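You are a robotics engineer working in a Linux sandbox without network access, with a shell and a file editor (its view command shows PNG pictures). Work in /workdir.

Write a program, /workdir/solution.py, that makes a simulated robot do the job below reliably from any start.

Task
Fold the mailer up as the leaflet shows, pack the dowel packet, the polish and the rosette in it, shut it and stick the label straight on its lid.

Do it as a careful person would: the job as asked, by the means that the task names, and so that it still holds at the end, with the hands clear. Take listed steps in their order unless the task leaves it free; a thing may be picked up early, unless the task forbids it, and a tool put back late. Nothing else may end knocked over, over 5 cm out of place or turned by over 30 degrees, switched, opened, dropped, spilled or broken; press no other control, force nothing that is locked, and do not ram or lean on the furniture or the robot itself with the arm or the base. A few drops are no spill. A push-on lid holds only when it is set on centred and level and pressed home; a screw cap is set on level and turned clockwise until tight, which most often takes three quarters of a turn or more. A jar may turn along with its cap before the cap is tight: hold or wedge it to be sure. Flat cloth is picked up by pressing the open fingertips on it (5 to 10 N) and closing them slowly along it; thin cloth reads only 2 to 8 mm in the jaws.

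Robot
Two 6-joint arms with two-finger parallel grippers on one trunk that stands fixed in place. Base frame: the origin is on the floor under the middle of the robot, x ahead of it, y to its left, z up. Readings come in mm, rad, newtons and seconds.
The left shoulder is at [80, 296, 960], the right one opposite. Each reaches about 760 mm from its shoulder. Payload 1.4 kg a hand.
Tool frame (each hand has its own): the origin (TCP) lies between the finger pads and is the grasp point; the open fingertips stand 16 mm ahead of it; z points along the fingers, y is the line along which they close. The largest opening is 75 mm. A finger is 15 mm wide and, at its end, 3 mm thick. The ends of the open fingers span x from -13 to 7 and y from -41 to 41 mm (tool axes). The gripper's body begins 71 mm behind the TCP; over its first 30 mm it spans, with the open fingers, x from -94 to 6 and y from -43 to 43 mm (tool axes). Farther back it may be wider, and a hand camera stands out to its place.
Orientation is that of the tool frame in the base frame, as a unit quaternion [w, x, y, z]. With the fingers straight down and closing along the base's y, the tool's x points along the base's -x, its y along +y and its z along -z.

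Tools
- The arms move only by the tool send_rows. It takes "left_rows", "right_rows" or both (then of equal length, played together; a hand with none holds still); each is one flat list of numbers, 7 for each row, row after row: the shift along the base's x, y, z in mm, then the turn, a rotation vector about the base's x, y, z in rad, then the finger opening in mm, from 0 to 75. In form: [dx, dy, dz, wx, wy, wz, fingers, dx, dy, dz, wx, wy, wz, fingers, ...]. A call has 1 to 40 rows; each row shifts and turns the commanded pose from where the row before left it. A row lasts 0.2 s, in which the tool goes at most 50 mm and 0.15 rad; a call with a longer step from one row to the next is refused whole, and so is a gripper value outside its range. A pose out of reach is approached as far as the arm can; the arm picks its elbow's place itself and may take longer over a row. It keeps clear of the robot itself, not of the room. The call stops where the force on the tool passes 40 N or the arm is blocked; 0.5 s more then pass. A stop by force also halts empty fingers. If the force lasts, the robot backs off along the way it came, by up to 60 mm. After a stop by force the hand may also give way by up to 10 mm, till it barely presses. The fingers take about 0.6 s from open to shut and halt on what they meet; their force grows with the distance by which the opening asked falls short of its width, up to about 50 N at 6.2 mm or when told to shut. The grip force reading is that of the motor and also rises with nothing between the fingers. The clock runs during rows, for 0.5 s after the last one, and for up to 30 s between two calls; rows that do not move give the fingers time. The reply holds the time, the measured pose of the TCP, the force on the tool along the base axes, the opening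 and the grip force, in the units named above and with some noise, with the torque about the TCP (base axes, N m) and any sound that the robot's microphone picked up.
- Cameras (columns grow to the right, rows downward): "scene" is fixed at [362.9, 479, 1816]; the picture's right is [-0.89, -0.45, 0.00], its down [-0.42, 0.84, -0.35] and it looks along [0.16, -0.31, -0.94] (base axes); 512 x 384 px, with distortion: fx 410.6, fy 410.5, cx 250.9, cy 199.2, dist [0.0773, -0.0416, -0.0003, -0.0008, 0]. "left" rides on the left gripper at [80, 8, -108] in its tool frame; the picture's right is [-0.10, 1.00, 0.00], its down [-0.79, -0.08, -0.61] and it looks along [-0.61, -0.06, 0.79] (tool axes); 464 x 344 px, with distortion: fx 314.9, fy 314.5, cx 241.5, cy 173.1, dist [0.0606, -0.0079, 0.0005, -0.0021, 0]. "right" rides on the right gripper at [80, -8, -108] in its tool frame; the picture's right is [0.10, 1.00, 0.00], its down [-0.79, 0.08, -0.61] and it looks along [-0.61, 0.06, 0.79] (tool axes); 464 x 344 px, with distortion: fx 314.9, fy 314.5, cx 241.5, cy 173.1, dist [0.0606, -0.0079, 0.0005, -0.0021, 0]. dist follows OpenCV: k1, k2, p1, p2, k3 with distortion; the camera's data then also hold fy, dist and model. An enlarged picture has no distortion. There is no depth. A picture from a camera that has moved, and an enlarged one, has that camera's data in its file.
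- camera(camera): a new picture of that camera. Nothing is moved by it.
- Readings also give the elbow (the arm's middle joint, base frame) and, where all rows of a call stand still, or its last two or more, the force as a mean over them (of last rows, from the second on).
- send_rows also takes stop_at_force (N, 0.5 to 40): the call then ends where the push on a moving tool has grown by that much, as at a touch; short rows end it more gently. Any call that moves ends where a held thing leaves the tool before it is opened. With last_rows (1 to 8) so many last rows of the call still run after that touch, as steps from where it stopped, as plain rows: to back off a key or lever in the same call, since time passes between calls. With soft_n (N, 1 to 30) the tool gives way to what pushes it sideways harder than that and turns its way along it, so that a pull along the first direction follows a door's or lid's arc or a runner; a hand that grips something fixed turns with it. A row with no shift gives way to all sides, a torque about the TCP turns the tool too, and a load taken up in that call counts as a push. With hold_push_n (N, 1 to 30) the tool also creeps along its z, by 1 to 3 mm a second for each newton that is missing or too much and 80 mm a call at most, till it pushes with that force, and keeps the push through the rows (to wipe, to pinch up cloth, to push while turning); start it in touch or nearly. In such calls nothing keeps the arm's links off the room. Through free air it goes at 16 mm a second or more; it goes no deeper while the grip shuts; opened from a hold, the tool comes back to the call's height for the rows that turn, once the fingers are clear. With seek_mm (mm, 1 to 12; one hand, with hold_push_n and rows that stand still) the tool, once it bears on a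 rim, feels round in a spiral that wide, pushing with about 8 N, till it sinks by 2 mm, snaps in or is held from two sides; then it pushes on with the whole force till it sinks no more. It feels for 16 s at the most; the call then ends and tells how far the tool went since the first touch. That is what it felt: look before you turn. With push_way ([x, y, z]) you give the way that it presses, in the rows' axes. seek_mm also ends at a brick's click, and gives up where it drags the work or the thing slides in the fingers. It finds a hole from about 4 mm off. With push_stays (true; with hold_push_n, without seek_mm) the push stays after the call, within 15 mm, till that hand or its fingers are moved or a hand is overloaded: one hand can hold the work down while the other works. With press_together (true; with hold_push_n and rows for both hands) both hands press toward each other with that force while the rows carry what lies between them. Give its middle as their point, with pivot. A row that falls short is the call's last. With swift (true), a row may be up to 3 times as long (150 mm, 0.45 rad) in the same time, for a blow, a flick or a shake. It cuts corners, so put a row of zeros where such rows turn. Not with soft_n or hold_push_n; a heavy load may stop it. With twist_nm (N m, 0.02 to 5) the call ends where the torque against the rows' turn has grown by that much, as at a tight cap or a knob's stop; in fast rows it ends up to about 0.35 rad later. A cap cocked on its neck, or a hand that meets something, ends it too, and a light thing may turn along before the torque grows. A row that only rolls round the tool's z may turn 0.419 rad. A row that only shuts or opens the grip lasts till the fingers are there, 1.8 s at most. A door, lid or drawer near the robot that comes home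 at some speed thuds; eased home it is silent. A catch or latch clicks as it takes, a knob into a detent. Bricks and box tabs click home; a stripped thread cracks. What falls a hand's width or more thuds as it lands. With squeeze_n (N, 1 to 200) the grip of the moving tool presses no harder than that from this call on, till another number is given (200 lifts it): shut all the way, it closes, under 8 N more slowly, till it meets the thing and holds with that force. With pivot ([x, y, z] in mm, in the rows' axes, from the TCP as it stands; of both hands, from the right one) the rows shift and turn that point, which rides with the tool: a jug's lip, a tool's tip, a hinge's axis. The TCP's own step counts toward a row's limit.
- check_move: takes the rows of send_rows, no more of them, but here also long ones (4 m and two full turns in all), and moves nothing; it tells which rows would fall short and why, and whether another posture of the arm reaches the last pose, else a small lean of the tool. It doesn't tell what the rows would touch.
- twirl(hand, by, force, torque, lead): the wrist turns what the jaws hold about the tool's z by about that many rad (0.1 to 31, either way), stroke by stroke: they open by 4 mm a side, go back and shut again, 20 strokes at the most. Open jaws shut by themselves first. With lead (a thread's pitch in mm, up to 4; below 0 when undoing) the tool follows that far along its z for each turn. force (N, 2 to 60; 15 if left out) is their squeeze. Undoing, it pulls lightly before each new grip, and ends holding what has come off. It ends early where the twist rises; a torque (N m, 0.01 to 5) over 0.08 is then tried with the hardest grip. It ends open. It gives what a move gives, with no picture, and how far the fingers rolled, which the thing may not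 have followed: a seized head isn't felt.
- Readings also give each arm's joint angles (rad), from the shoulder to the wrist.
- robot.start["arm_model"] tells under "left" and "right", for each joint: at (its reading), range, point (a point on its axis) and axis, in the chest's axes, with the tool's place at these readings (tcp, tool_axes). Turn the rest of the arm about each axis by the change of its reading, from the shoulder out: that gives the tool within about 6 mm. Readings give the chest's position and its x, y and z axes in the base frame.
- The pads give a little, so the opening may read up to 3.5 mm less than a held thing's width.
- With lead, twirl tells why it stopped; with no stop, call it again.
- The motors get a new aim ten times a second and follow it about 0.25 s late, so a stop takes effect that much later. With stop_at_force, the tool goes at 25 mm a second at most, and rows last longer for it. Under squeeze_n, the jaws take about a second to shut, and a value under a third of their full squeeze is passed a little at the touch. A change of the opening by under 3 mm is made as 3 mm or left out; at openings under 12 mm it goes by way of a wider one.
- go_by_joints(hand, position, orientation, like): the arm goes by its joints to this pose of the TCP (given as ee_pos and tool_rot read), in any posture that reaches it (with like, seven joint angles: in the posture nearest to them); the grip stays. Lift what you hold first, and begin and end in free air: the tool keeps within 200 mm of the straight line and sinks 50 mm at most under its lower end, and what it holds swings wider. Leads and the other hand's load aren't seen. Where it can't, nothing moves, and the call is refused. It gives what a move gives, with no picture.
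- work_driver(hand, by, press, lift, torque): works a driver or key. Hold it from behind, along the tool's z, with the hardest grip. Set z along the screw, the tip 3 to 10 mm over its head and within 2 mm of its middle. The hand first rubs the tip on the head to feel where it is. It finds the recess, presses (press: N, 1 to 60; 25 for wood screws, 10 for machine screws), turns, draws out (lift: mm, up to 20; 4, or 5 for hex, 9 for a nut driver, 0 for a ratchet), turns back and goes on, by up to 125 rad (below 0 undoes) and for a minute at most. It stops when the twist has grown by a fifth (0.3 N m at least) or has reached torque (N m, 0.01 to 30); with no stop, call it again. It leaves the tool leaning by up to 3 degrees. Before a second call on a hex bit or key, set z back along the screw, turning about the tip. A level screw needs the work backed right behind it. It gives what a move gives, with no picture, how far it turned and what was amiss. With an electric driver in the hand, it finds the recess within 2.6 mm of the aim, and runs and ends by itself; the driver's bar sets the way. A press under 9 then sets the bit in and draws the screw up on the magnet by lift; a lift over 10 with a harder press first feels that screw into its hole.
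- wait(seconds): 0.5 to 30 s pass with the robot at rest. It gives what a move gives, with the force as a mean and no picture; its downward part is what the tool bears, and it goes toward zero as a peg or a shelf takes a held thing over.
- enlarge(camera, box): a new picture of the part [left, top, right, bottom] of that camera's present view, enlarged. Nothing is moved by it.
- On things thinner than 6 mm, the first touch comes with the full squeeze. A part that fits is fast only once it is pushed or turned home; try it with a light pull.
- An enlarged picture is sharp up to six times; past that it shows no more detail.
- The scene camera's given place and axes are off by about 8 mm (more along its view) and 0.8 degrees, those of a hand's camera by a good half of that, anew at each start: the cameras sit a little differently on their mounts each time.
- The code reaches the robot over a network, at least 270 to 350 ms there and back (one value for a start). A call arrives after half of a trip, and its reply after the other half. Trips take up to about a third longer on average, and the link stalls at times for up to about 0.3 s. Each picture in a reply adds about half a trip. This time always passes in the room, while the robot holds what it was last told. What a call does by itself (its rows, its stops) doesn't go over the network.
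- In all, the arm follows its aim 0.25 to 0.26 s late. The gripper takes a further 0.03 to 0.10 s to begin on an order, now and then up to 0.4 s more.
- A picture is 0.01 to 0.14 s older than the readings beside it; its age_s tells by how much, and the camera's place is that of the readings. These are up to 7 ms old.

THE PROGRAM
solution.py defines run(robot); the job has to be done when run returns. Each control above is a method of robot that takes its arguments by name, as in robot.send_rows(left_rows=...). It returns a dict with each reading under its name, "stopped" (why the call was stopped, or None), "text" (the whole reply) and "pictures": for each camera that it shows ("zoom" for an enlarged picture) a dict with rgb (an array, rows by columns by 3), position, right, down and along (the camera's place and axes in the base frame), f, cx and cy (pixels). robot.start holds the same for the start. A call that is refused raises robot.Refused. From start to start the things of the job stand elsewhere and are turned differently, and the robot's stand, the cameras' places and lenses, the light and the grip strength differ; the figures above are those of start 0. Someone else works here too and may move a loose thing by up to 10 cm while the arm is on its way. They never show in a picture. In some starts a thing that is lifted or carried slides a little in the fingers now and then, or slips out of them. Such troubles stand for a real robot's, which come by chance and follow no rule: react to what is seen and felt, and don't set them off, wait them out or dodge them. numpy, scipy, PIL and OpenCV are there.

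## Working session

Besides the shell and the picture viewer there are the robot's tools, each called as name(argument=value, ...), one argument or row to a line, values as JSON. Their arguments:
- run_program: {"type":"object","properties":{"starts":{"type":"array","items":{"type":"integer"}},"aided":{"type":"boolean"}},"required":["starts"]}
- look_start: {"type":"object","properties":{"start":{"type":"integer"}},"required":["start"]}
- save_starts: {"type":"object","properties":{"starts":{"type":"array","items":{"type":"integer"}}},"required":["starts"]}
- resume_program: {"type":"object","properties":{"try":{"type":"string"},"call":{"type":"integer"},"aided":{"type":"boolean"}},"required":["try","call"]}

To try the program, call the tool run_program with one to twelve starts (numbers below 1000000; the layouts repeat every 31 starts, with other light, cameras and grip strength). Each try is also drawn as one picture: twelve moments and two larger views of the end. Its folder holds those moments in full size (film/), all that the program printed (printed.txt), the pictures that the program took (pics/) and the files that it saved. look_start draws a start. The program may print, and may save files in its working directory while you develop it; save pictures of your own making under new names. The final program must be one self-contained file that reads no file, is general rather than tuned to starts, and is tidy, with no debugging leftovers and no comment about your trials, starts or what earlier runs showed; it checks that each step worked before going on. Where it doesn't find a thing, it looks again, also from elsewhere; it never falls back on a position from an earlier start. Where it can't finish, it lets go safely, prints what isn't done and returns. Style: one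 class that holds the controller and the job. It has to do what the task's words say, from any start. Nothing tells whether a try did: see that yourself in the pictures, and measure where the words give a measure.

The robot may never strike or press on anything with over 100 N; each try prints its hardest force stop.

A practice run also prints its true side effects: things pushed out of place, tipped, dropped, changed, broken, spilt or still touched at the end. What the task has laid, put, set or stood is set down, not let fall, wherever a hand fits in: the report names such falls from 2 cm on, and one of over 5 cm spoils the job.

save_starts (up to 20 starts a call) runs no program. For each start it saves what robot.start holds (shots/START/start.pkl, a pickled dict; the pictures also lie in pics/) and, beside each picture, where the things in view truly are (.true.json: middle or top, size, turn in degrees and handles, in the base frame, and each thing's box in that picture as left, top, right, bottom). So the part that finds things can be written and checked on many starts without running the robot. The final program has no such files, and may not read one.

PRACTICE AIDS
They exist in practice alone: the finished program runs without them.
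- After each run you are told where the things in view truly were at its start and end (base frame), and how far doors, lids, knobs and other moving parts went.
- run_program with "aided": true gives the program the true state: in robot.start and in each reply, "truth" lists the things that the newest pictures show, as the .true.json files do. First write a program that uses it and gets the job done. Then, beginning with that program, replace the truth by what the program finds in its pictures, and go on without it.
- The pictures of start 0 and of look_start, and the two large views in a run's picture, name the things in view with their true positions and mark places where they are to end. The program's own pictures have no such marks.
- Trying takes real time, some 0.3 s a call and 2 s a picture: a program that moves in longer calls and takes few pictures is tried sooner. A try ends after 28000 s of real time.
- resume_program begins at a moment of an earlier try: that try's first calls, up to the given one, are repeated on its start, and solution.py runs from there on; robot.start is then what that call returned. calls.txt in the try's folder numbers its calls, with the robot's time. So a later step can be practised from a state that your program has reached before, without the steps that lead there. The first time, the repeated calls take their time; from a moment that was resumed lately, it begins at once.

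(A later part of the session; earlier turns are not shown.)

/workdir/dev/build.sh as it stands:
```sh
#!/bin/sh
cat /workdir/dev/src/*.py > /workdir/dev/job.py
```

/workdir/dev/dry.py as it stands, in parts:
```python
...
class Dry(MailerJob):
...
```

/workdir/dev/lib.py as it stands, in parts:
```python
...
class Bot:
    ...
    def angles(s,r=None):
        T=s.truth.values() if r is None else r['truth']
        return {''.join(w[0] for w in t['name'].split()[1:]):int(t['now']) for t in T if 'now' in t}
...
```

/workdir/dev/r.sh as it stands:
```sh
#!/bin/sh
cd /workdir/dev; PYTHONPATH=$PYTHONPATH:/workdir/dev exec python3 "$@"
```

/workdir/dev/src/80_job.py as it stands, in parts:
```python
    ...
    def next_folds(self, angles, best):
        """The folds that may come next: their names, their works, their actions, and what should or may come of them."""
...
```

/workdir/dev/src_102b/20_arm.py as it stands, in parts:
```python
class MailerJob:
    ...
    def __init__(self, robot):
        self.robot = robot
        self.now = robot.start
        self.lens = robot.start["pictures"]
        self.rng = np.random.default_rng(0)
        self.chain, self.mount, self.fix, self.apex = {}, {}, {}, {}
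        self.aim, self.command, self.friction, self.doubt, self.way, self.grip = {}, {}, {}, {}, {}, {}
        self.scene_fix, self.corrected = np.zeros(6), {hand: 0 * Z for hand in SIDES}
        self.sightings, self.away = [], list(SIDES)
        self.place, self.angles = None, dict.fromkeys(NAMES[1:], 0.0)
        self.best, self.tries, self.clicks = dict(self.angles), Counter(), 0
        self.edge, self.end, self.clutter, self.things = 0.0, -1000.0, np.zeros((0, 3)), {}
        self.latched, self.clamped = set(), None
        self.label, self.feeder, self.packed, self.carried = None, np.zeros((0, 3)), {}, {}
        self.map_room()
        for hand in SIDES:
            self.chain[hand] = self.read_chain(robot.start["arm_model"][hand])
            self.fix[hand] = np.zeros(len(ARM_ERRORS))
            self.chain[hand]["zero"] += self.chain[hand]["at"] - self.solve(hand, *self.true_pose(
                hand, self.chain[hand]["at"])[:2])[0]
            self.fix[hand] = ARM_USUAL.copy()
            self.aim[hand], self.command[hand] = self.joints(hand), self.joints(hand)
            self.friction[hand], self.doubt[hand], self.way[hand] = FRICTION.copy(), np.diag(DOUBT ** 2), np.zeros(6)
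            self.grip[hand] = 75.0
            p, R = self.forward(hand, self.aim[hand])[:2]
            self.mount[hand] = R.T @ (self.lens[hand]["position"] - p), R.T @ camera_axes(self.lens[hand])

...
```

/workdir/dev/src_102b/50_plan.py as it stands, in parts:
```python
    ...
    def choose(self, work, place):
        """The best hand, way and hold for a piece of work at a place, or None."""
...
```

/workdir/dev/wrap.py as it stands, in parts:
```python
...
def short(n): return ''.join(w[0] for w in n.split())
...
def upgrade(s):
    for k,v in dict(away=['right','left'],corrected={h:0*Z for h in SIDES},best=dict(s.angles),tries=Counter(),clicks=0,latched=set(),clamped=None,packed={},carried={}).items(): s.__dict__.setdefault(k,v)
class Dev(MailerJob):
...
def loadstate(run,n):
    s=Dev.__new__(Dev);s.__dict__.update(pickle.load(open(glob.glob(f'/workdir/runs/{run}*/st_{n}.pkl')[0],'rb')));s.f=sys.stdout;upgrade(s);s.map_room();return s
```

```bash
cd /workdir/dev; sed -i 's/        self.latched, self.clamped = set(), None/        self.latched, self.clamped, self.ajar = set(), None, False/' src/20_arm.py; sed -i 's/clamped=None,packed/clamped=None,ajar=False,packed/' wrap.py; sh build.sh; cat src/60_fold.py; cat dry.py
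```

```text
    # ---------------------------------------------------------------- the ways of the fingers

    @staticmethod
    def base_area(xs=(-70, 70), ys=(-36, 36)):
        return [(*xs, *ys, 0)]

    @staticmethod
    def side_areas(angles):
        """Where the side walls can be held down while they lie flat."""
        return [(s * inner, s * outer, -38, 38, drawback) for side, s in SIDES.items()
                for inner, outer, drawback, bend in ((105, 136, 2, 30), (162, 190, 3, 8))
                if angles[f"{side} outer wall"] < 6 and bend_of(angles, side) < bend]

    def holds(self, angles, areas, front=False):
        """The kinds of holds for the other hand: a press on some areas and, once a side wall is locked, a clamp."""
        held = [side for side in SIDES if locked(angles, side)]
        return [self.presses(areas)] + ([self.clamps(held, front)] if held else [])

    @staticmethod
    def scoop_way(name, across, tilt, lean, flip):
        """The pad of an open finger catches the far edge of a row of flat panels and lifts them round a crease."""
        panel = PANELS[name]
        push, reach = -panel["out"], ROWS[name][1]
        R = pusher(push, tilt, lean, flip)
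        hinge = (panel["hinge"] + across * panel["axis"] + flip * 35 * R[:, 1]) * [1, 1, 0] + sole(R, 70) * Z
        way = [stop(hinge - (reach + 5) * push + height * Z, R, 70) for height in (40, 0)]
        for angle in np.linspace(0, 42, 6):
            tipped = turn(panel["axis"], angle)
            force = tipped @ (5 * push + (angle > 0) * panel["moment"] / reach * Z)
            way.append(stop(hinge - reach * tipped @ push, R, 70, {name: angle}, force))
        return way

    def lift_work(self, angles, name):
        choices = [(abs(lean) / 8 + (tilt - 5) / 6, across, tilt, lean, flip) for across, tilt, lean, flip in
                   product((-27, 27), (5, 14), (-24, -12, 0, 12, 24), (1, -1))]
        work = self.lay_out(angles, [name], partial(self.scoop_way, name), choices, self.presses(self.base_area()))
        lower = -np.sign(work["R"][:, 1, 2, 1:2]) * 35 * work["R"][:, 1, :, 1]
        return dict(work, foot=work["tip"][:, 1] + lower)

    def crease_work(self, angles, side):
        """The shut fingers raise a side wall, bend its upper part over the ears and press that down outside them."""
        s, names = SIDES[side], [f"{side} {part}" for part in ("outer wall", "wall top", "inner wall")]
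        # The three creases' angles, the fingertips' distance from the last one, and their push.
        marks = [(92, 20, 6, 34, 1.5), (92, 38, 8, 36, 2), (92, 56, 10, 34, 2), (92, 72, 10, 28, 2), (90, 84, 10, 26, 2.5),
                 (74, 72, 8, 23, 1.5), (60, 84, 10, 22, 2), (46, 98, 10, 22, 2.5), (32, 110, 10, 22, 2.5),
                 (17, 122, 10, 22, 3), (2, 138, 10, 22, 3)]

        def script(across, tilt, lean, flip):
            way = self.swing_way(angles, names[0], 88, -s * across, (tilt, -10), lean, flip)
            R = pusher(-s * X, 17, lean, flip)
            for *folds, reach, push in marks:
                folds = dict(zip(names, folds))
                tip, normal = touching({**angles, **folds}, names[2], vec(s * (153 + reach), across, 0), R, 0)
                way.append(stop(tip, R, 0, folds, push * normal))
            return way + [stop(tip - 25 * normal, R), stop(tip - 25 * normal + 25 * s * X + 20 * Z, R)]

        choices = [(lean / 10 + (45 - tilt) / 5 + abs(y) / 12, y, tilt, -s * lean, flip) for y, tilt, lean, flip in
                   product((-24, -12, 0), (45, 35), (5, 15, 25, 35, 45), (1, -1))]
        return self.lay_out(angles, row_and_ears(side), script, choices, *self.holds(angles, self.base_area((-10 * s, -70 * s))))

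    @staticmethod
    def swing_marks(name, rest, top):
        """The angles to which a row of panels is pushed, how far out, and the angles at which its crease would rest.

        A finger that slides inward under load folds the lid rather than the back wall, so it eases off while it does."""
        _, length, far, near = ROWS[name]
        end = max(92, rest + 25) if name == "back wall" else top
        angles = rest + (end - rest) * np.linspace(0, 1, int((end - rest) / 14) + 3) ** 1.2
        reaches = np.interp(angles - rest, (0, 24), (length - 13, far))
        if name == "front wall":
            reaches = np.interp(angles - rest, (14, 40), (max(far, length + 1 - length * sin(min(rest, 90)) / 1.3), far))
        if name != "back wall":
            return list(zip(angles, reaches + np.interp(angles, (75, 120), (0, near - far)), repeat(rest)))
        eased = max(sprung(end), rest)
        return [*zip(angles, reaches, repeat(rest)), (eased + 24, (far + near) / 2, eased),
                *zip(np.linspace(eased + 18, top, 7), repeat(near), repeat(eased))]

    def swing_way(self, angles, name, top, across, tilts, lean, flip):
        """The shut fingers go under the end of a raised row of panels and push it round its first crease."""
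        panel, way, (last, length, *_) = PANELS[name], [], ROWS[name]
        for angle, reach, rest in self.swing_marks(name, angles.get(name, 0), top):
            point = (panel["hinge"] + across * panel["axis"] + reach * panel["out"]) * [1, 1, 0]
            chain = [n for n in PANELS[last]["chain"]
                     if name in PANELS[n]["chain"] and (point - PANELS[n]["hinge"]) @ panel["out"] > 0]
            R = pusher(-panel["out"], np.interp(angle, (45, 130), tilts), lean, flip)
            push = spring(name, rest, angle) / (reach + 3)
            folds = {**bowed(angles, chain[:-1], point, push), name: angle, **({"front wall": angle} if name == "base" else {})}
            tip, normal = touching({**angles, **folds}, chain[0], point, R, 0)
            tip[2] = max(tip[2], 1.5 + sole(R))
            way.append(stop(tip, R, 0, folds, push * normal))
        first, rest = way[0], angles.get(name, 0)
        outside = first["tip"] + np.interp(rest, (15, 60), (max(26, length / 10), 14)) * panel["out"] + 14 * max(-cos(rest), 0) * Z
        outside[2] = max(outside[2] - 10 * (length > 150), 1.5 + sole(first["R"]))
        return [stop(outside + 45 * Z + 8 * panel["out"], first["R"]), stop(outside, first["R"])] + way

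    def swing_work(self, angles, name, top, areas=None):
        areas = areas or self.side_areas(angles) + ([] if top > 130 else self.base_area())
        offsets = (-75, -30, 30, 75) if name == "front wall" else (-64, -30, 30, 64)
        choices = [(abs(lean) / 10 + abs(tilts[0] - 45) / 5, across, tilts, lean, flip) for across, tilts, lean, flip in
                   product(offsets, ((45, 45), (45, 20), (35, 0)), (-35, -15, 0, 15, 35), (1, -1))]
        return self.lay_out(angles, [name], partial(self.swing_way, angles, name, top), choices, self.presses(areas))

    def tip_work(self, angles):
        """No finger gets under the short front wall, so that is held down while all the rest is tipped up by its far end."""
        work = self.swing_work({**angles, "front wall": 0}, "base", 64, [(s * 16, s * 82, -92, -66, 0) for s in (1, -1)] + [(-70, 70, -82, -66, 0)])
        return dict(work, force=0 * work["force"])

    def tug_work(self, angles):
        """A push may fold the lid instead of a back wall that is still uncreased, so that is pulled up by the tuck.

        The jaws straddle the tuck's end, lift it till it lies along them, and pinch it."""
        wall, lid, hinge = angles["back wall"], angles["lid"], PANELS["back wall"]["hinge"]

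        def script(across, first, lag, lean, flip):
            def pinch(back, bent, opening=0.0, pull=0.0):
                slope = max(first, back + bent - lag)
                folds, R = {"back wall": back, "lid": bent, "tuck": slope - back - bent}, pusher(-Y, 90 - slope, lean, flip)
                tip = placed({**angles, **folds}, "tuck", vec(across, 226, CARD / 2))
                outward = unit((tip - hinge) * [0, 1, 1])
                return stop(tip + flip * opening / 2 * R[:, 1], R, opening, folds, pull * (1.5 * outward + cross(X, outward)))

            lift = max(first - wall - lid, 0) / 2
            way = [pinch(wall + lift, lid + lift, opening) for opening in (24, 0)]
            way += [pinch(angle, lid + 14 - lag / 4, pull=1) for angle in np.linspace(wall + lift, 68, 6)[1:]]
            way.append(pinch(sprung(68), lid))
            R = way[0]["R"]
            end = placed(angles, "tuck", vec(across, 251.7, 0)) + 30 * flip * R[:, 1]
            low = max(-26, 1.5 + sole(R, 60) - end[2])
            entry = [stop(end + vec(0, y, z), R, 60) for y, z in ((24, 35), (14, low), (-20, low))]
            return entry + way + [{**way[-1], "opening": 50, "tip": way[-1]["tip"] - 45 * way[-1]["R"][:, 2]}]

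        choices = [(abs(lean) / 15 + abs(first - 42) / 5 + (lag - 6) / 10, -lean * across, first, lag, lean, flip)
                   for across, first, lag, lean, flip in
                   product((-0.5, 0.7), (34, 42, 52), (6, 28), (-50, -35, -15, 15, 35, 50), (1, -1))]
        return self.lay_out(angles, ["back wall"], script, choices, self.presses(self.side_areas(angles) + self.base_area()))

    @staticmethod
    def upright(angles):
        """How far the back wall may rise without bringing the wings into the way of a side wall that is still straight."""
        straight = any(bend_of(angles, side) < 55 for side in SIDES)
        return max(89 - 0.53 * angles["lid"], 80) if straight else 90

    def lean_work(self, angles):
        """A lid that leans over the tray is pushed back: its back wall gives way or, once that is locked, its own crease."""
        held, tries = [side for side in SIDES if locked(angles, side)], self.tries["lean the lid back"]
        ends = (angles["back wall"] - 4, -17 - 5 * tries) if held else (self.upright(angles) - 5, angles["lid"] - 3 - 4 * tries)

        def script(across, tilt, lean, flip):
            R, way = pusher(Y, tilt, lean, flip), []
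            for share in np.linspace(-0.1, 1, 7):
                folds = {name: angles[name] + share * (end - angles[name]) for name, end in zip(("back wall", "lid"), ends)}
                tip, normal = touching({**angles, **folds}, "tuck", vec(across, 230, CARD), R, 0)
                way.append(stop(tip, R, 0, folds, min(abs(2 * share), 1) * normal * (1.1 if held else 0.7)))
            return [stop(way[0]["tip"] - 14 * Y - back * R[:, 2], R) for back in (45, 0)] + way

        choices = [(abs(lean) / 12 + abs(across) / 40 + abs(tilt - 40) / 15, across, tilt, lean, flip) for across, tilt, lean, flip in
                   product((-45, 0, 45), (25, 40, 55), (-45, -30, -15, 0, 15, 30, 45), (1, -1))]
        return self.lay_out(angles, ["lid"], script, choices, *self.holds(angles, self.base_area() + self.side_areas(angles), True))

    def seat_work(self, angles, side):
        """The shut fingers press on the top of a double wall whose tab has not clicked."""
        def script(tilt, lean, flip):
            R = pusher(Y, tilt, lean, flip)
            tip = vec(SIDES[side] * 89.7 - 5 * np.sign(lean), -5, 56 + sole(R))
            return [stop(tip + 45 * Z, R), stop(tip, R, force=-14 * Z), stop(tip + 45 * Z, R)]

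        choices = [(abs(tilt) / 10 + abs(lean) / 4, tilt, lean, flip)
                   for tilt, lean, flip in product(range(-15, 46, 15), range(-30, 31, 15), (1, -1))]
        return self.lay_out(angles, ["base"], script, choices)

    def upright_work(self, angles, name):
        """A creased wall that has been pushed back is pushed upright: the back wall by way of a wing of its lid."""
        if name == "front wall":
            return self.swing_work(angles, name, 93)

        def script(side, tilt, lean, flip):
            R, way = pusher(-Y, tilt, -SIDES[side] * lean, flip), []
            for angle in np.linspace(angles[name] - 3, self.upright(angles) - 0.5, 6):
                tip, normal = touching({**angles, name: angle}, f"{side} wing", vec(SIDES[side] * 106, 165, 0), R, 0)
                way.append(stop(tip, R, 0, {name: angle}, 0.4 * normal))
            return [stop(way[0]["tip"] + 10 * Y - back * R[:, 2], R) for back in (45, 0)] + way

        choices = [(abs(lean - 50) / 10, side, tilt, lean, flip)
                   for side, tilt, lean, flip in product(SIDES, (-10, 5, 20, 35), (20, 35, 50, 65), (1, -1))]
        return self.lay_out(angles, [name], script, choices, self.presses(self.base_area() + self.side_areas(angles)))

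    @staticmethod
    def flap_way(angles, name, top, along, reach, lever, gives, slope, veer, roll):
        """The shut fingers sweep an ear or a wing round toward the panel that bears it, which gives way a little."""
        panel, rest, wall = PANELS[name], angles[name], PANELS[name]["parent"]
        point, inward = vec(panel["hinge"][0], along, 0) + reach * panel["out"], -PANELS[wall]["out"]
        way = []
        for angle in np.linspace(rest, top, 10):
            give = np.interp(angle - rest, (0, 15), (0, 1)) * np.interp(angle, (20, 90, 150), gives)
            folds = {name: angle, wall: angles[wall] + give}
            R = tool_axes(-panel["out"] * cos(slope) - Z * sin(slope), inward) @ turn(Z, roll)
            R = turn(cross(panel["out"], inward), np.interp(angle, (30, 130), veer)) @ R
            tip, normal = touching({**angles, **folds}, name, point, R, 0)
            way.append(stop(tip, R, 0, folds, normal * spring(name, rest, angle) / lever))
        first = way[0]
        outside = first["tip"] + 10 * (panel["out"] * sin(rest) - inward * cos(rest))
        return [stop(outside - back * first["R"][:, 2], first["R"]) for back in (55, 0)] + way

    @staticmethod
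    def flap_choices(slopes, veers):
        return [(abs(slope - slopes[2]) / 15 + abs(veer[0] - veers[0][0]) / 10 + (roll % 180 > 0), slope, veer, roll)
                for slope, veer, roll in product(slopes, veers, range(0, 360, 45))]

    def ear_work(self, angles, name):
        script = partial(self.flap_way, angles, name, 158, 1.05 * PANELS[name]["hinge"][1], 31, 31, (6, 0, -10))
        choices = self.flap_choices((30, 42, 55, 70), ((0, 0), (0, 30), (-20, -20), (-20, 10), (15, 35)))
        return self.lay_out(angles, [name], script, choices, *self.holds(angles, self.base_area() + self.side_areas(angles)))

    def wing_work(self, angles, name):
        """The fingers come from the front and begin on the wing's edge, for the lid yields first to a push nearer in."""
        script = partial(self.flap_way, angles, name, 163, 149, 31, 26, (10, 0, -17))
        choices = self.flap_choices((15, 23, 31, 42), ((42, 42), (42, 25), (52, 52), (35, 55), (32, 32)))
        cards = [card_points({**pushed_back(angles), name: angle}) for angle in np.linspace(angles[name], 163, 10)]
        return dict(self.lay_out(angles, [name], script, choices), holds=self.clear_of([self.clamps(SIDES, True)], cards))

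    def roll_work(self, angles, side):
        """One finger raises a creased side wall and backs it, while the other pushes its inner part over and down."""
        s, names = SIDES[side], [f"{side} {part}" for part in ("outer wall", "wall top", "inner wall")]
< truncated lines 225-237 >
...+ reach), across, 0)
                x, _, z = placed({**angles, **folds}, names[2], point)
                slant = max(least, heading((96 - s * x, z - 41)))
                R = pusher(-s * X, slant, lean, flip)
                pad, normal = touching({**angles, **folds}, names[2], point, R, flip)
                opening = (max(95 - s * pad[0], 0) + 1) / cos(slant)
                way.append(stop(pad - flip * opening / 2 * R[:, 1], R, opening, folds, normal * push - 2 * s * X))
            first = way[0]
            start = [stop(first["tip"] + 8 * s * X - back * first["R"][:, 2], first["R"], 74) for back in (50, 0)]
            return start + way + [stop(way[-1]["tip"] - 55 * R[:, 2], R, 24, folds)]

        choices = [(lean / 14 + abs(y) / 12 + flatter / 2, y, flatter, -s * lean, flip) for y, flatter, lean, flip in
                   product((-24, -12, -4, 4, 12, 20), (0, 5), (5, 15, 25, 35, 43, 51), (1, -1))]
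        return self.lay_out(angles, row_and_ears(side), script, choices, *self.holds(angles, self.base_area((-10 * s, -70 * s))))

    def tuck_work(self, angles, top):
        """While the other hand holds the lid, the shut fingers push the tuck round, at first by its edge."""
        rest = angles["tuck"]

        def script(across, tilt, lean, flip):
            R, way = pusher(Y, tilt, lean, flip), []
            for angle in np.linspace(rest, top, 9):
                tip, normal = touching({**angles, "tuck": angle}, "tuck", vec(across, np.interp(angle - rest, (0, 30), (237, 241.5)), 0), R, 0)
                way.append(stop(tip, R, 0, {"tuck": angle}, normal * spring("tuck", rest, angle) / 25))
            outside = way[0]["tip"] - 10 * unit(way[0]["force"])
            return [stop(outside + back * (Z - 0.4 * R[:, 2]), R) for back in (35, 0)] + way

        choices = [(abs(lean) / 10 + abs(across) / 20 + abs(tilt - 35) / 4, across, tilt, lean, flip) for across, tilt, lean, flip in
                   product((-30, 0, 30), (20, 28, 35, 45), (-30, -15, 0, 15, 30), (1, -1))]
        return self.lay_out(angles, ["tuck"], script, choices, self.clamps(lid=panel_frames(angles)["lid"]))

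    def enter_work(self, angles):
        """With the mailer propped, the fingers straddle the tuck's crease, squeeze it past the front wall and press the lid home."""
        lid, tuck = angles["lid"], angles["tuck"]
        seat = np.clip(lid + 12, 40, 50)
        # The lid's and the tuck's angles, the front pad's distance from their crease, the tilt, the jaws' slack, the push.
        marks = [(lid, tuck, 29.5, 0, 2, 0, 0), ((lid + seat) / 2, tuck + 31, 33, 0, 5.3, 1.1, -2.1),
                 (seat + 4, 65, 38.5, 2, 0.4, -0.6, -1.2), (seat + 5.5, 108, 33.5, seat - 2, 3.8, 1.8, -1.2),
                 *((angle, 108, 33.5, angle - 1.5, 3.8, 1.9, -1.4) for angle in (seat / 2 + 32, 60, 71))]

        def script(across, least, most, lean, flip):
            way, corner = [], -7 * abs(sin(lean))
            for *folds, reach, tilt, slack, ahead, up in marks:
                folds, R = dict(zip(("lid", "tuck"), folds)), pusher(Y, np.clip(tilt, least, most), lean, flip)
                frames, closing = panel_frames({**angles, **folds}), flip * R[:, 1]
                (top, on_top), (front, on_front) = frames["lid"], frames["tuck"]
                pad = front @ vec(across, 204 + reach, 0) + on_front
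                opening = min((on_top - pad) @ top[:, 2] / (closing @ top[:, 2]) + slack, 73)
                way.append(stop(pad + opening / 2 * closing + corner * R[:, 2], R, opening, folds, vec(0, ahead, up)))
            back = (pad + opening * closing - on_top) @ top
            for *folds, tilt, opening, share in [(74, 102, 50, 38, 0.5), (77, 100, 38, 44, 1), (84, 95, 28, 52, 1),
                                                 (91, 90, 25, 52, 1)]:
                folds, R = dict(zip(("lid", "tuck"), folds)), pusher(Y, tilt, lean, flip)
                tip = placed({**angles, **folds}, "lid", back + share * (vec(across, 184, 0) - back))
                way.append(stop(tip + R @ vec(0, -flip * opening / 2, corner), R, opening, folds, vec(0, -0.6, -3)))
            return [stop(way[0]["tip"] + height * Z, pusher(Y, max(tilt, least), lean, flip), way[0]["opening"])
                    for height, tilt in ((45, 12), (18, 0))] + way

        choices = [(lean ** 2 / 40 + least / 2 + (70 - most) / 2, 0, least, most, lean, flip)
                   for least, most, lean, flip in product((0, 10), (70, 62, 55), (-20, -10, 0, 10, 20), (1, -1))]
        return self.lay_out(angles, ["lid", "front wall"], script, choices, self.props())

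    def home_work(self, angles):
        """Both fingertips press the lid home near its front edge."""
        def script(across, tilt, flip):
            R, way = pusher(X, 0, tilt, flip), []
            for angle, push in zip(np.linspace(angles["lid"] - 2, 91, 5), (0, 3, 4, 4, 6)):
                tip = placed({**angles, "lid": angle}, "lid", vec(across, 184, 0)) + sole(R) * Z
                way.append(stop(tip, R, 28, {"lid": angle}, -push * Z))
            return [stop(way[0]["tip"] + height * Z, R, 28) for height in (45, 10)] + way

        choices = [(abs(tilt) / 10 + abs(across) / 10, across, tilt, flip)
                   for across, tilt, flip in product((-25, 0, 25), range(-45, 46, 15), (1, -1))]
        return self.lay_out(angles, ["lid"], script, choices)

    def grips(self, name):
        """Headings and leans in which the right hand can take a thing off the table, with their room to spare."""
        thing, (length, width, _) = self.things[name], THINGS[name]
        found = np.array(list(product(thing["yaw"] + np.arange(0, 360, 90 if width else 15), range(10, 61, 5))))
        tips, Rs = (np.array(part) for part in zip(*(grip_pose(thing["middle"] * [1, 1, 0] + TABLE * Z, *grip) for grip in found)))
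        q, slack = self.solve("right", np.stack([tips, tips + 70 * Z], 1), Rs[:, None])
        self.map_room(without=name)
        gaps = self.gaps(self.balls("right", q, 72.0), *self.surroundings("right")[:2]) + 9 * (np.arange(len(RADII)) < 6)
        self.map_room()
        spare = np.minimum(gaps.min((1, 2)), 60 * slack.min(1) - 3)
        return found[spare > 2], np.minimum(spare[spare > 2], 10)

    def pack_work(self, angles, name):
        """The right hand, leaning away from the lid, sets a thing down in the tray, clear of what is packed."""
        (length, width, height), (grips, spare), rng = THINGS[name], self.grips(name), np.random.default_rng(2)
        if not len(grips):
            raise Failure(f"the {name} is out of reach")
        card, packed = cKDTree(card_points(angles)), cKDTree(np.concatenate([[1e3 * Z], *self.packed.values()]))

        def script(x, y, heading, lean, grip, yaw):
            tip, R = grip_pose(vec(x, y, CARD + 1 + length / 2 * abs(sin(lean - grip[1]))), heading, lean)
            opening = (length if abs(cos(yaw - heading)) > 0.5 or not width else width) + 9
            return [stop(tip + share * (Z - lean / 90 * Y), R, opening) for share in (95, 65, 40, 20, 0)]

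        choices, (corner, outward) = [], np.array(SPOTS[name])
        for n in rng.integers(len(grips), size=1500):
            *offset, heading, lean = rng.normal((0, 0, 0, grips[n, 1]), (4, 3, 9 if width else 20, 8))
            yaw = heading + self.things[name]["yaw"] - grips[n, 0]
            x, y = corner + offset - outward * block((0, 0), THINGS[name], yaw)[:, :2].max(0)
            settings = x, y, heading, lean, grips[n], yaw
            way, body = script(*settings), block((x, y), THINGS[name], yaw) + (CARD - TABLE) * Z
            balls = np.array([s["tip"] + (HAND[:, :3] + np.outer(HAND[:, 3], Y) * s["opening"] / 2) @ s["R"].T for s in way])
            over_floor = balls[..., 2] > 15
            gap = min((card.query(balls)[0] - HAND[:, 4])[over_floor].min(), (packed.query(balls)[0] - HAND[:, 4]).min() + 3,
                      packed.query(body)[0].min() - 3, *(np.r_[73, 50] - body[:, :2].max(0)), *(body[:, :2].min(0) + [73, 41]))
            if gap > 0 and abs(lean - grips[n, 1]) < 16:
                choices.append((15 - 2 * min(gap, 5) - spare[n] / 2 + abs(lean - grips[n, 1]) / 5 + np.hypot(*offset) / 2
                                + bool(width) * abs(heading) / 4, *settings))
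        if not choices:
            raise Failure(f"there is no room for the {name}")
        return dict(self.lay_out(angles, ["base"], script, sorted(choices, key=lambda choice: choice[0])[:120]), hands={"right": True})

    def peel_way(self, tilt, lean, flip):
        """The fingertips' places on their way round the label's free end and up off the feeder, and the hand's axes."""
        middle, yaw = self.label
        inward = -turn(Z, yaw) @ X
        marks = np.array([(-45, 45), (-30, 0), (0, 0), (3, 9), (9, 24), (15, 38), (21, 52), (21, 85)])
        return middle + (LABEL[1] / 2 - OVERHANG) * inward + marks @ [inward, Z], pusher(inward, tilt, lean, flip)

    @staticmethod
    def lay_way(side, grip, reach=OVERHANG, aside=0.0, skew=0.0):
        """The label's far edge goes onto the lid, the rest is lowered round that edge, and the open jaws draw back."""
        ahead, R = side * Y, pusher(side * Y, 52, grip[1] + skew, grip[2])
        far = LABEL_SPOT + LABEL[1] / 2 * ahead - aside * cross(Z, ahead)
        tips = [far + reach * (Z * sin(slope) - ahead * cos(slope)) + height * Z
                for slope, height in ((38, 60), (38, 22), (38, 0), (23, 0), (11, 0), (3, 0))]
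        opened = tips[-1] + 8 * grip[2] * R[:, 1]
        return [stop(tip, R) for tip in tips] + [stop(opened - back * ahead + up * Z, R, 16)
                                                 for back, up in ((0, 0), (45, 4), (65, 45))]

    def label_grips(self):
        """The grips in which a hand can take the label off its feeder: their drawbacks, their hands and their settings."""
        found = []
        for hand in SIDES:
            around = self.surroundings(hand)[:2]
            for grip in product((44, 52, 60, 68, 76), (-32, -20, -10, 0, 10, 20, 32), (1, -1)):
                q, slack = self.solve(hand, *self.peel_way(*grip))
                spare = min(self.gaps(self.balls(hand, q, 34.0), *around)[:, 22:].min(), 80 * slack.min() - 4, 10)
                if spare > 0:
                    found.append((10 - spare + abs(grip[0] - 52) / 4 + grip[1] ** 2 / 100, hand, grip))
        return found

    def label_work(self, angles, grips):
        """A hand lays the label on the lid, from the front or from behind, and the other presses on it."""
        if not grips:
            raise Failure("the label is out of reach")
        x, y, z = LABEL_SPOT
        choices = [(drawback, side, grip) for drawback, _, grip in grips for side in (1, -1)]
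        hands = {hand: np.repeat([grip[1] == hand for grip in grips], 2) for _, hand, _ in grips}
        holds = self.presses([(x - 22, x + 22, y - 28, y + 28, 0)], z)
        return dict(self.lay_out(angles, ["base"], self.lay_way, choices, holds), hands=hands, unheld=5)

    def dab_work(self, angles, middle):
        """Both fingertips press the label down, from one end to the other."""
        def script(side, lean, flip):
            R = pusher(X, 0, lean, flip)
            dabs = [stop(middle + side * y * Y + sole(R) * Z, R, 28, force=-5 * Z) for y in (30, 10, -10, -30)]
            return [stop(dabs[0]["tip"] + 45 * Z, R, 28), *dabs, stop(dabs[-1]["tip"] + 45 * Z, R, 28)]

        choices = [(abs(lean) / 10 + (side < 0), side, lean, flip)
                   for side, lean, flip in product((1, -1), range(-45, 46, 15), (1, -1))]
        return self.lay_out(angles, ["base"], script, choices)
"""kinematic dry run"""
from off import *
class Dry(MailerJob):
    def __init__(s,b,quiet=True):
        s.__dict__.update(b.__dict__);s.__dict__.pop('note',0);s.quiet=quiet;s.rows=0;s.legs=0;s.w={h:0. for h in SIDES};s.lines=[]
    def note(s,*a):
        if not s.quiet: print('   ',*map(fmt,a),flush=True)
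    say=note
    def mark(s,a=''):s.marked=a
    def st(s,*a):pass
    def watch(s):pass
    def closeup(s,*a):pass
    def peek(s,*a):pass
    def joints(s,h): return s.aim[h] if h in s.aim else super().joints(h)
    def links(s,h): return s.joints(h)
    def width(s,h): return 13.4 if 16<s.grip[h]<19 else max(s.grip[h],2.)
    def play(s,h,p,**k):
        s.grip[h]=p[-1][1];s.command[h]=p[-1][0];s.rows+=len(p)+5
        return True
    def learn_friction(s,*a):pass
    def look(s,*a):return dict(at=1e3*Z)
    def zoom(s,*a):pass
    def refine(s,*a):pass
    def spy(s,h):pass
    def find_slot(s,h,tip):
        s.move(h,s.at(tip));return True
    def locate(s,*a):return True
    def look_round(s):pass
    def check_unmoved(s):pass
    def search(s,h,find,near):
        return MailerJob.search(s,h,lambda p:1,near) and s.label
    def find_things(s,p):return {k:{"match":1,**v} for k,v in s.things.items()}
    def find_label(s,*a):return None
    def held_label(s,*a):return ()
    def label_on_lid(s):s.check();return LABEL_SPOT,0
    def where(s,e): return [f.name for f in traceback.extract_tb(e.__traceback__)][1:]
    def wedged(s,h,p,f):return p,f["tuck"]
    def holding(s,*a):return s.grip['right']<1
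    truth={}
    def check(s,*a):
        s.park(*SIDES);s.angles={**s.angles,**(a[0] if a else {})}
    def slide(s,*a): s.legs+=1;super().slide(*a)
    def carry_out(s,plan,action):
        s.lines.append(f"{plan['hand'][0]} {plan['score']:.0f}");super().carry_out(plan,action)
def dump(b,tag):
    if getattr(b,'tag',None) is not None:
        os.makedirs('/workdir/dev/drystates',exist_ok=True);pickle.dump({k:v for k,v in b.__dict__.items() if k not in('robot','f','room','note')},open(f'/workdir/dev/drystates/{b.tag}_{tag}.pkl','wb'))
def drystate(name,quiet=False):
    s=Dry.__new__(Dry);s.__dict__.update(pickle.load(open(f'/workdir/dev/drystates/{name}.pkl','rb')));s.map_room();s.quiet=quiet;s.tag=None;return s
def whole(b,first=1,last=99):
    t=time.time()
    try:
        for name,step in list(b.steps().items())[first:last]:
            more=True
            while more:
                legs=b.legs;n=len(b.lines);b.marked=''
                more=step()
                if len(b.lines)>n: print(f'  {short(b.marked)}:{b.lines[-1]}',end='',flush=True)
                elif b.tries['slide']: print(f' @{b.legs-legs}{b.place.round().astype(int).tolist()}',end='',flush=True)
                if b.tries['slide']>3: raise Failure('slides')
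            print(f' <{short(name)}>',end='',flush=True);dump(b,short(name))
    except Failure as e:
        print(' FAIL',e,traceback.format_exc() if not b.quiet else b.where(e),end='');dump(b,'fail')
    print(f'  | {b.rows*.2:.0f}s cpu {time.time()-t:.0f}')
if __name__=='__main__':
    for a in sys.argv[1:]:
        print(a,end=' ')
        if ':' in a: r,n=a.split(':');whole(Dry(loadstate(r,int(n)),quiet=False))
        else: b=Dry(world(int(a)));b.tag=a;whole(b)
```

```bash
cd /workdir/dev; cat > /tmp/t1.py <<'E'
from dry import *
import time
for run,n in (('102_start59',613),('102_start36',748),('102_start66',694),('102_start74',630)):
    s=loadstate(run,n)
    print(run,n,s.place.round(),{short(k):round(v) for k,v in s.angles.items() if abs(v)>1},dict(s.tries))
    b=Dry(s,quiet=True)
    for i in range(3):
        folds=b.next_folds(b.angles,b.best)
        for name,lay,act,out in folds:
            t=time.time();w=lay();p=b.choose(w,b.place)
            print('   ',name,p and (p['hand'],round(p['score'],1),p['settings']),round(time.time()-t,1))
        if not folds: break
        b.angles={**b.angles,**folds[0][3][0]};b.tries[folds[0][0]]+=1
E
timeout 560 ./r.sh /tmp/t1.py 2>&1 | tail -40
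```

```text
Traceback (most recent call last):
  File "/tmp/t1.py", line 4, in <module>
    s=loadstate(run,n)
  File "/workdir/dev/wrap.py", line 113, in loadstate
    s=Dev.__new__(Dev);s.__dict__.update(pickle.load(open(glob.glob(f'/workdir/runs/{run}*/st_{n}.pkl')[0],'rb')));s.f=sys.stdout;upgrade(s);s.map_room();return s
                                                          ~~~~~~~~~~~~~~~~~~~~~~~~~~~~~~~~~~~~~~~~~~~~~^^^
IndexError: list index out of range
```

```bash
cd /workdir/dev; (timeout 900 ./r.sh dry.py 6 > /tmp/dry6.txt 2>&1 &) ; sed -n 1,220p src/70_do.py
```

```text
    # ---------------------------------------------------------------- working on the card

    def at(self, tip, R=None, opening=None, force=None, **_):
        """A stop for a move, from its values in the box's frame."""
        M, origin = box_frame(self.place)
        pushes = force is not None and force.any()
        return origin + M @ tip, None if R is None else M @ R, opening, M @ force if pushes else None

    def tip(self, hand):
        M, origin = box_frame(self.place)
        return (self.pose(hand)[0] - origin) @ M

    def touch_down(self, hand, tip, force=5.0):
        """Lower the fingers till they bear on what lies at about this place; tells how much higher they are."""
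        self.move(hand, self.at(tip + 8 * Z), step=12, exact=3)
        self.move(hand, self.at(tip + 3 * Z), exact=1.2)
        self.move(hand, self.at(tip, force=-0.6 * force * Z), self.at(tip, force=-force * Z))
        self.st(hand, "touch")
        return (self.tip(hand)[2] - tip[2]) * Z

    def take_hold(self, hand, hold, force):
        """Press the mailer down with a force or, with none, clamp it or prop it."""
        tip = hold["tip"]
        if force:
            for most in (force, 0.75 * force, 0.6 * force):
                self.move(hand, self.at(tip + 5 * Z), step=12, exact=2.5)
                if self.move(hand, *(self.at(tip, force=-share * most * Z) for share in (0, 0.3, 0.6, 1)), step=6):
                    return
            raise Failure(f"the {hand} hand cannot hold the mailer down")
        if hold["opening"] == CLAMP:
            if self.move(hand, self.at(tip), step=12, exact=1.5):
                self.move(hand, (None, None, 0), rest=2)
            if not 0.8 < self.width(hand) < 15:
                raise Failure(f"the {hand} hand missed its hold")
            self.clamped = hand, self.pose(hand), self.place
        else:
            self.move(hand, self.at(tip + 10 * Y), step=12, exact=1.5)
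            self.move(hand, self.at(tip), step=3, rest=2)

    def keep_up(self):
        """A hand that clamps the mailer gives way to a push on it, and the mailer with it."""
        if self.clamped:
            hand, (rest, rest_axes), place = self.clamped
            held, axes = self.pose(hand)
            spin = np.degrees(log(axes @ rest_axes.T)[2])
            self.place = (held + turn(Z, spin) @ (place - rest)) * [1, 1, 0] + (place[2] + spin) * Z

    def let_go(self, hand, hold):
        self.keep_up()
        self.clamped = None
        if hold[0]["opening"] == CLAMP:
            self.move(hand, (None, None, CLAMP), rest=1)
        self.move(hand, self.at(hold[0]["tip"] + 4 * Z), self.at(**hold[1]), step=12)

    def follow(self, hand, way, extra=None):
        """Go along a way stop by stop, adding to an extra push where the fingers lag; tells how many stops were reached."""
        extra = 0 * Z if extra is None else extra
        for i, s in enumerate(way):
            for again in (True, False):
                free = self.move(hand, self.at(**{**s, "force": s["force"] + extra}), step=12)
                self.keep_up()
                self.st(hand, f"{[round(a) for a in s['folds'].values()]} plan {s['force'].round(1)} extra {extra.round(1)}" + (f" held {(self.place - self.clamped[2]).round()}" if self.clamped else ""))
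                self.watch()
                lag = s["tip"] - self.tip(hand)
                if np.linalg.norm(lag) > (26 if again else 17) - 4 * (not free):
                    return i
                J = box_frame(self.place)[0].T @ self.true_pose(hand, self.aim[hand])[2][:3]
                extra[:] = limited(extra + 0.7 * np.linalg.solve(J / STIFFNESS @ J.T + 0.3 * np.eye(3), lag), 3)
                if np.linalg.norm(lag) < (3 if s is way[-1] or not free else 12):
                    break
        return len(way)

    def swing(self, hand, way):
        self.move(hand, self.at(**way[1]), step=12, exact=1.5)
        reached = self.follow(hand, way[2:])
        self.peek()
        self.retrace(hand, way[:reached + 3])

    def tug(self, hand, way):
        self.move(hand, self.at(**way[1]), step=12, exact=1.5)
        self.move(hand, *(self.at(**s) for s in way[2:4]), step=10, exact=2)
        self.st(hand, "lifted")
        self.watch()
        self.move(hand, self.at(**way[4]), step=4, rest=3)
        self.st(hand, "pinched")
        self.watch()
        if self.width(hand) > 0.8:
            for s in way[5:-2]:
                self.move(hand, self.at(**s), step=10)
                self.st(hand, f"{[round(a) for a in s['folds'].values()]} plan {s['force'].round(1)}")
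                self.watch()
            self.peek()
            self.move(hand, *(self.at(**{**s, "force": None}) for s in (way[-4], way[-2])), step=10)
        tip, R = self.pose(hand)
        self.move(hand, (None, None, 50), rest=1)
        self.move(hand, (tip - 45 * R[:, 2],))

    def sweep(self, hand, way):
        """Push a stiff flap round, the harder the less it yields."""
        place, extra = self.place, 0 * Z
        self.move(hand, self.at(**way[1]), step=12, exact=1.5)
        self.move(hand, self.at(way[2]["tip"]))
        for i, s in enumerate(way[3:], 3):
            push = unit(s["force"])
            spin = cross(unit(way[i - 1]["force"]), push)
            extra, outward = exp(spin) @ extra, unit(cross(push, spin))
            for _ in range(4):
                self.move(hand, self.at(**{**s, "force": s["force"] + extra}), step=12)
                self.keep_up()
                lag = cross(unit(spin), cross(s["tip"] - self.tip(hand), unit(spin)))
                self.st(hand, f"{[round(a) for a in s['folds'].values()]} plan {s['force'].round(1)} extra {extra.round(1)} lag {lag @ push:.1f}/{np.linalg.norm(lag):.1f} held {(self.place - place).round()}")
                self.watch()
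                extra = limited(extra + 0.12 * lag - outward * max((extra + 0.12 * lag) @ outward - 0.8, 0), 4)
                if lag @ push < 3:
                    break
            if lag @ push < -13:
                return self.move(hand, self.at(self.tip(hand) - 60 * s["R"][:, 2]), step=10)
            if lag @ push > 10:
                break
        self.peek()
        self.place = place
        self.retrace(hand, way[:i + 1])

    def retrace(self, hand, way):
        """Go back along a way, so that the card springs back gently."""
        self.move(hand, *(self.at(**{**s, "force": None}) for s in way[-2::-1]), step=25)

    def crease(self, hand, way):
        self.move(hand, self.at(**way[1]), step=12, exact=1.5)
        reached = self.follow(hand, way[2:-2])
        if reached < len(way) - 7:
            return self.retrace(hand, way[:reached + 3])
        self.move(hand, *(self.at(**s) for s in way[-2:]), step=10)
        self.peek()

    def roll(self, hand, way):
        """The jaws rise as they close on the double wall, so that its tab clears the base."""
        self.move(hand, self.at(**way[1]), step=12, exact=1.5)
        inward, clicks = np.sign(way[6]["force"]) * X, self.clicks
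        reached = self.follow(hand, way[2:6] + shifted(way[6:7], 6 * inward))
        way = shifted(way, np.clip((self.tip(hand) - way[6]["tip"]) @ inward - 1, -2, 5) * inward)
        reached += self.follow(hand, way[7:-4]) if reached == 5 else 0
        if reached >= len(way) - 7:
            self.move(hand, *(self.at(**s) for s in way[-4:-1]), step=2.5, rest=1, squeeze_n=25)
            if self.latch(hand, way[-2]["tip"] - 5 * Z, clicks):
                self.latched.add("left" if inward[0] > 0 else "right")
        tip, R = self.pose(hand)
        self.move(hand, (tip, None, min(self.width(hand) * 1.6, 74)), (tip - 58 * R[:, 2],), step=8)

    def latch(self, hand, spot, clicks):
        """Pinch a double wall, rub it down with a light grip and ease off, till its tab clicks; tells whether it has."""
        for squeeze in (30, 200, 200, 200, 200, 200):
            self.move(hand, (None, None, 0), rest=4, squeeze_n=squeeze)
            self.keep_up()
            self.st(hand, "pinched")
            self.peek()
            tip, width = self.tip(hand), self.width(hand)
            if width > 27:
                break
            for press in (6, 12, 16, 20) if width < 13 else ():
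                self.move(hand, self.at(tip, force=-press * Z), rest=2, step=3, squeeze_n=8)
                self.st(hand, "rubbed down")
                if self.tip(hand)[2] < max(tip[2] - 7, 12) or self.clicks > clicks:
                    break
            self.move(hand, self.at(self.tip(hand)), (None, None, width + 6), step=1.5, rest=2)
            self.st(hand, "eased")
            if self.clicks > clicks:
                return width < 20
            self.move(hand, self.at(spot, None, width + 9), step=3)
        return False

    def scoop(self, hand, way):
        """If the pad slips off the edge, it ends too far in, and it tries again."""
        inward = unit(way[2]["force"])
        for _ in range(3):
            level = self.touch_down(hand, way[1]["tip"])
            self.move(hand, self.at(way[2]["tip"] + level, force=1.3 * way[2]["force"] - 3 * Z), step=3, rest=2)
            self.st(hand, "loaded")
            self.move(hand, *(self.at(**s) for s in shifted(way[2:], level)), step=5, rest=2)
            self.st(hand, "up")
            self.peek()
            slipped = (self.tip(hand) - way[-1]["tip"]) @ inward > 13
            self.move(hand, self.at(way[-1]["tip"]), self.at(way[-1]["tip"] - 25 * inward), step=8)
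            if not slipped:
                return
            self.move(hand, self.at(way[0]["tip"] - 15 * inward))

    def squeeze_in(self, hand, way):
        """Take the tuck past the front wall, keeping up with the mailer as it yields; tells how far it has, or None."""
        extra, shift, i = 0 * Z, 0 * Z, 3
        for look in range(10 * (self.follow(hand, way[:4], extra) == 4)):
            shift, tuck = self.wedged(hand, shift, way[i]["folds"])
            lag = way[i]["tip"] + shift - self.tip(hand)
            shift, i = shift - lag * X, i + (np.linalg.norm(lag[1:]) < 4 + look / 3)
            if tuck > 75 and i == len(way):
                return shift
            if tuck <= 75 or not self.follow(hand, shifted([way[i]], shift), extra):
                break
        return None

    def enter(self, hand, way):
        """One finger keeps the lid down while the other lets go of the tuck; if that stays inside, the lid is pressed home."""
        self.move(hand, self.at(**way[1]), step=12, exact=1.5)
        shift = self.squeeze_in(hand, way[2:9])
        if shift is not None and self.follow(hand, shifted(way[9:11], shift)) and self.wedged(hand, shift, way[10]["folds"])[1] > 86:
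            self.follow(hand, shifted(way[11:], shift))
            self.move(hand, self.at(way[-1]["tip"] + shift, force=-6 * Z), rest=3)
            self.peek()
        self.move(hand, self.at(self.tip(hand), None, 70), self.at(self.tip(hand) + vec(0, -8, 25)), step=6)
        self.move(hand, self.at(**{**way[0], "opening": 70}))

    def press_home(self, hand, way):
        self.move(hand, self.at(**way[1]), step=12, exact=1.5)
        self.follow(hand, way[2:])
        self.ajar = self.tip(hand)[2] > way[-1]["tip"][2] + 8
        self.peek()
        self.retrace(hand, way)

    def fetch(self, name, grip):
```

```bash
cd /workdir/dev; ls ../runs | tail -30 | tr '\n' ' '; for s in 59 36 66 74; do echo; echo $s; ls ../runs/102_start${s}*/ | grep st_ | sed 's/st_//;s/.pkl//' | sort -n | tr '\n' ' '; done; sed -n 220,400p src/70_do.py
```

```text
100_start61 100_start65 100_start66 100_start69 100_start71 100_start74 101_start36 101_start37 101_start51 101_start53 101_start54 101_start59 101_start61 101_start65 101_start66 101_start69 101_start71 101_start74 102_start36 102_start37 102_start51 102_start53 102_start54 102_start59 102_start61 102_start65 102_start66 102_start69 102_start71 102_start74 
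59

36

66

74
114 144 183 219 253 279 300 323 325 346 348 373 375 395 397 417 419 435 440 473 478 512 517 552 557 611 618 630 669     def fetch(self, name, grip):
        """Take a thing off the table with the right hand, unless it has been moved; tells whether it is held."""
        middle = self.things[name]["middle"]
        tip, R = grip_pose(middle * [1, 1, 0] + TABLE * Z, *grip)
        self.go("right", tip + 70 * Z, R, 75)
        self.move("right", (tip + 38 * Z,), exact=2)
        pic = self.look("right")
        seen = self.find_things(pic).get(name)
        aside = np.linalg.norm(cross(unit(seen["middle"] - pic["at"]), middle - pic["at"])) if seen else np.inf
        self.note("before", name, aside, seen and ((seen["middle"] - middle).round(1), seen["match"]))
        if aside < 10 or self.tries[f"pack the {name}"] % 3 == 2 and not 16 < aside < np.inf:
            self.move("right", (tip + 20 * Z,), (tip,), step=8, exact=2)
            self.st("right", "round it")
            if self.pose("right")[0][2] - tip[2] < 6:
                self.move("right", (None, None, 0), rest=3, squeeze_n=11)
                self.st("right", "gripped")
            if not self.holding(name):
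                self.move("right", (None, None, 75), rest=1)
        self.move("right", (tip + 70 * Z,), step=10)
        return self.holding(name)

    def put_back(self, thing, grip):
        tip, R = grip_pose(thing["middle"] * [1, 1, 0] + TABLE * Z, *grip)
        self.go("right", tip + 70 * Z, R, load=28)
        self.move("right", (tip,), step=8, exact=2)
        self.move("right", (None, None, 75), rest=2)
        self.move("right", (tip + 70 * Z,))

    def holding(self, name):
        return any(size and -6 < self.width("right") - size < 5 for size in THINGS[name][:2])

    def set_down(self, name, plan):
        """Carry a thing into the tray and let go of it, unless it has slipped from the fingers."""
        way, (x, y, *_, yaw) = plan["way"], plan["settings"][1:]
        self.go("right", *self.at(**way[0])[:2], load=28)
        self.refine("right")
        self.move("right", self.at(way[1]["tip"]), exact=1.5)
        if not self.holding(name):
            return
        for again in (True, True, False):
            self.move("right", *(self.at(s["tip"]) for s in way[2:]), step=8, exact=2)
            self.st("right", "down")
            if not again or not self.packed or self.tip("right")[2] < way[-1]["tip"][2] + 7:
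                break
            # It has come down on what is packed already.
            away = min((vec(x, y) - point[:2] for points in self.packed.values() for point in points), key=np.linalg.norm)
            (x, y), way = (x, y) + 4 * unit(away), shifted(way, 4 * vec(*unit(away), 0))
            self.move("right", self.at(way[2]["tip"]), step=8)
        self.peek()
        self.packed[name] = block((x, y), THINGS[name], yaw) + (CARD - TABLE) * Z
        self.move("right", (None, None, self.width("right") + 9), rest=3)
        self.move("right", *(self.at(s["tip"]) for s in way[-2::-1]), step=8)

    def peel(self, hand, grip):
        """Take the label by its free end and peel it off the feeder; tells whether it is off."""
        tips, R = self.peel_way(*grip)
        self.go(hand, tips[0], R, 34)
        self.move(hand, (tips[1],), exact=2)
        self.move(hand, (tips[2],), step=8, exact=1.5)
        self.move(hand, (tips[3], None, 0), step=2.2, rest=3)
        self.st(hand, "pinched")
        self.move(hand, *((tip,) for tip in tips[4:]), step=5)
        self.st(hand, "peeled")
        left = self.find_label(self.zoom(self.label[0], 330))
        return self.width(hand) > 0.15 or left is None or np.linalg.norm(left[0] - self.label[0]) > 10

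    def lay(self, plan):
        """See how the label sits in the fingers and lay it on; the other hand keeps it down while the sticky finger leaves it."""
        hand, hold, (_, side, grip) = plan["hand"], plan["hold"], plan["settings"]
        self.note("plan", hand, plan["settings"], plan["score"], hold[0]["tip"], hold[0]["R"][:, 2], hold[0]["R"][:, 1], hold[0]["opening"], plan["press"])
        self.go(hand, *self.at(**plan["way"][0])[:2], load=70)
        self.refine(hand)
        self.move(hand, self.at(**plan["way"][1]), exact=1.5)
        way = self.lay_way(side, grip, *self.held_label(hand, side))
        for s in way[1:6]:
            self.move(hand, self.at(**s), step=5, exact=None if s is way[5] else 1.5)
        self.carried = {}
        self.peek()
        try:
            self.go(OTHER[hand], *self.at(**hold[1])[:3])
            self.take_hold(OTHER[hand], hold[0], plan["press"])
            self.st(OTHER[hand], "hold")
            self.peek()
        finally:
            self.move(hand, self.at(**way[6]), step=3, rest=2)
            self.st(hand, "opened")
            self.move(hand, self.at(**way[7]), step=4)
            self.st(hand, "back")
            self.peek()
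            self.move(hand, self.at(**way[8]))
        self.let_go(OTHER[hand], hold)

    def dab(self, hand, way):
        for s in way[1:-1]:
            self.move(hand, self.at(s["tip"] + 8 * Z), exact=3)
            self.move(hand, *(self.at(s["tip"], force=share * s["force"]) for share in (0, 0.6, 1)), step=4, rest=3)
            self.st(hand, "dab")
            self.move(hand, self.at(s["tip"] + 12 * Z), step=6)
        self.move(hand, self.at(**way[-1]))

    def carry_out(self, plan, action):
        """One hand holds the card, if need be, while the other works."""
        hand, hold = plan["hand"], plan.get("hold")
        self.note("plan", hand, plan["settings"], plan["score"], *((hold[0]["tip"], hold[0]["R"][:, 2], hold[0]["R"][:, 1], hold[0]["opening"], plan["press"]) if hold else ()))
        self.park(*SIDES)
        if hold:
            self.go(OTHER[hand], *self.at(**hold[1])[:3])
            self.refine(OTHER[hand])
        try:
            if hold:
                self.take_hold(OTHER[hand], hold[0], plan["press"])
                self.st(OTHER[hand], "hold")
            self.go(hand, *self.at(**plan["way"][0])[:3])
            self.refine(hand)
            action(hand, plan["way"])
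            self.park(hand)
        finally:
            if hold:
                self.let_go(OTHER[hand], hold)

    def find_slot(self, hand, tip):
        """Draw a finger over the base till it drops into a slot; the blank half follows it. Tells whether it has dropped."""
        out = np.sign(tip[0]) * X
        start = tip - 9 * out + (0, 2, -2, 4, -4)[self.tries["slot"] % 5] * Y + CARD * Z
        start += self.touch_down(hand, start, 3)
        hop = (4.5 - 1.5 * (self.tries["slot"] % 3)) * out - 0.7 * limited(self.tip(hand) - start, 4)
        self.tries["slot"] += 1
        self.move(hand, self.at(start + 4 * Z), self.at(start + hop + 3 * Z), step=4, exact=1.2)
        for ahead in (0, 7, 14, 22, 31, 40):
            there = start + hop + ahead * out
            self.move(hand, self.at(there, force=(ahead > 0) * 0.5 * out - 1.8 * Z), self.at(there, force=-3 * Z), step=2, rest=1)
            self.st(hand, "rubbed")
            self.spy(hand)
            if start[2] - self.tip(hand)[2] > 1.7:
                self.tries["slot"] = 0
                return True
        return False

    def slide(self, hand, grip, path):
        """Take the mailer by a handle and slide it through a row of places."""
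        tip, R, push = grip["tip"], grip["R"], grip["force"]
        clamped, behind = not push.any(), -14 * push * [1, 1, 0]
        self.park(OTHER[hand])
        self.go(hand, *self.at(tip + behind - 45 * R[:, 2], R, grip["opening"])[:3])
        self.refine(hand)
        if push[2]:
            held, found = self.find_slot(hand, tip), self.tip(hand)
            self.place = self.place + (self.at(found)[0] - self.at(tip)[0]) * [1, 1, 0] * (1 if held else 0.5)
            tip = vec(*tip[:2], found[2])
        else:
            held = self.move(hand, self.at(tip + behind), step=12, exact=1.2)
        if held and clamped:
            self.move(hand, (None, None, 0), rest=2)
        path = uniform_filter1d(np.r_[[self.place], path[1:], path[-1:]], 3, axis=0, mode="nearest")
        for first in range(1, len(path), 4):
            if not held or self.width(hand) < 0.8 or push[2] and self.tip(hand)[2] > tip[2] + 2.2:
                break
            stops = []
            for place in path[first:first + 4]:
                before, middle, spin = self.at(tip)[0], self.at(BALANCE)[0], wrap(place[2] - self.place[2])
                self.place = place
                there, axes = self.at(tip, R)[:2]
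                # A finger has play in a slot, so it turns ahead of the blank.
                ahead = turn(Z, 5 * np.tanh((cross(middle - there, self.at(BALANCE)[0] - middle)[2] + 270 * spin) / 500))
                stops.append((there, ahead @ axes, None, limited(there - before, 0.7) - 1.8 * Z) if push[2] else (there, axes))
            self.move(hand, *stops, step=10)
            self.st(hand, "slid")
        if held:
            self.place = self.place + (self.pose(hand)[0] - self.at(tip)[0]) * [1, 1, 0]
        tip = self.tip(hand)
        self.move(hand, self.at(tip + behind, None, grip["opening"]), rest=1)
        self.move(hand, self.at(tip + behind - 35 * R[:, 2]))
```

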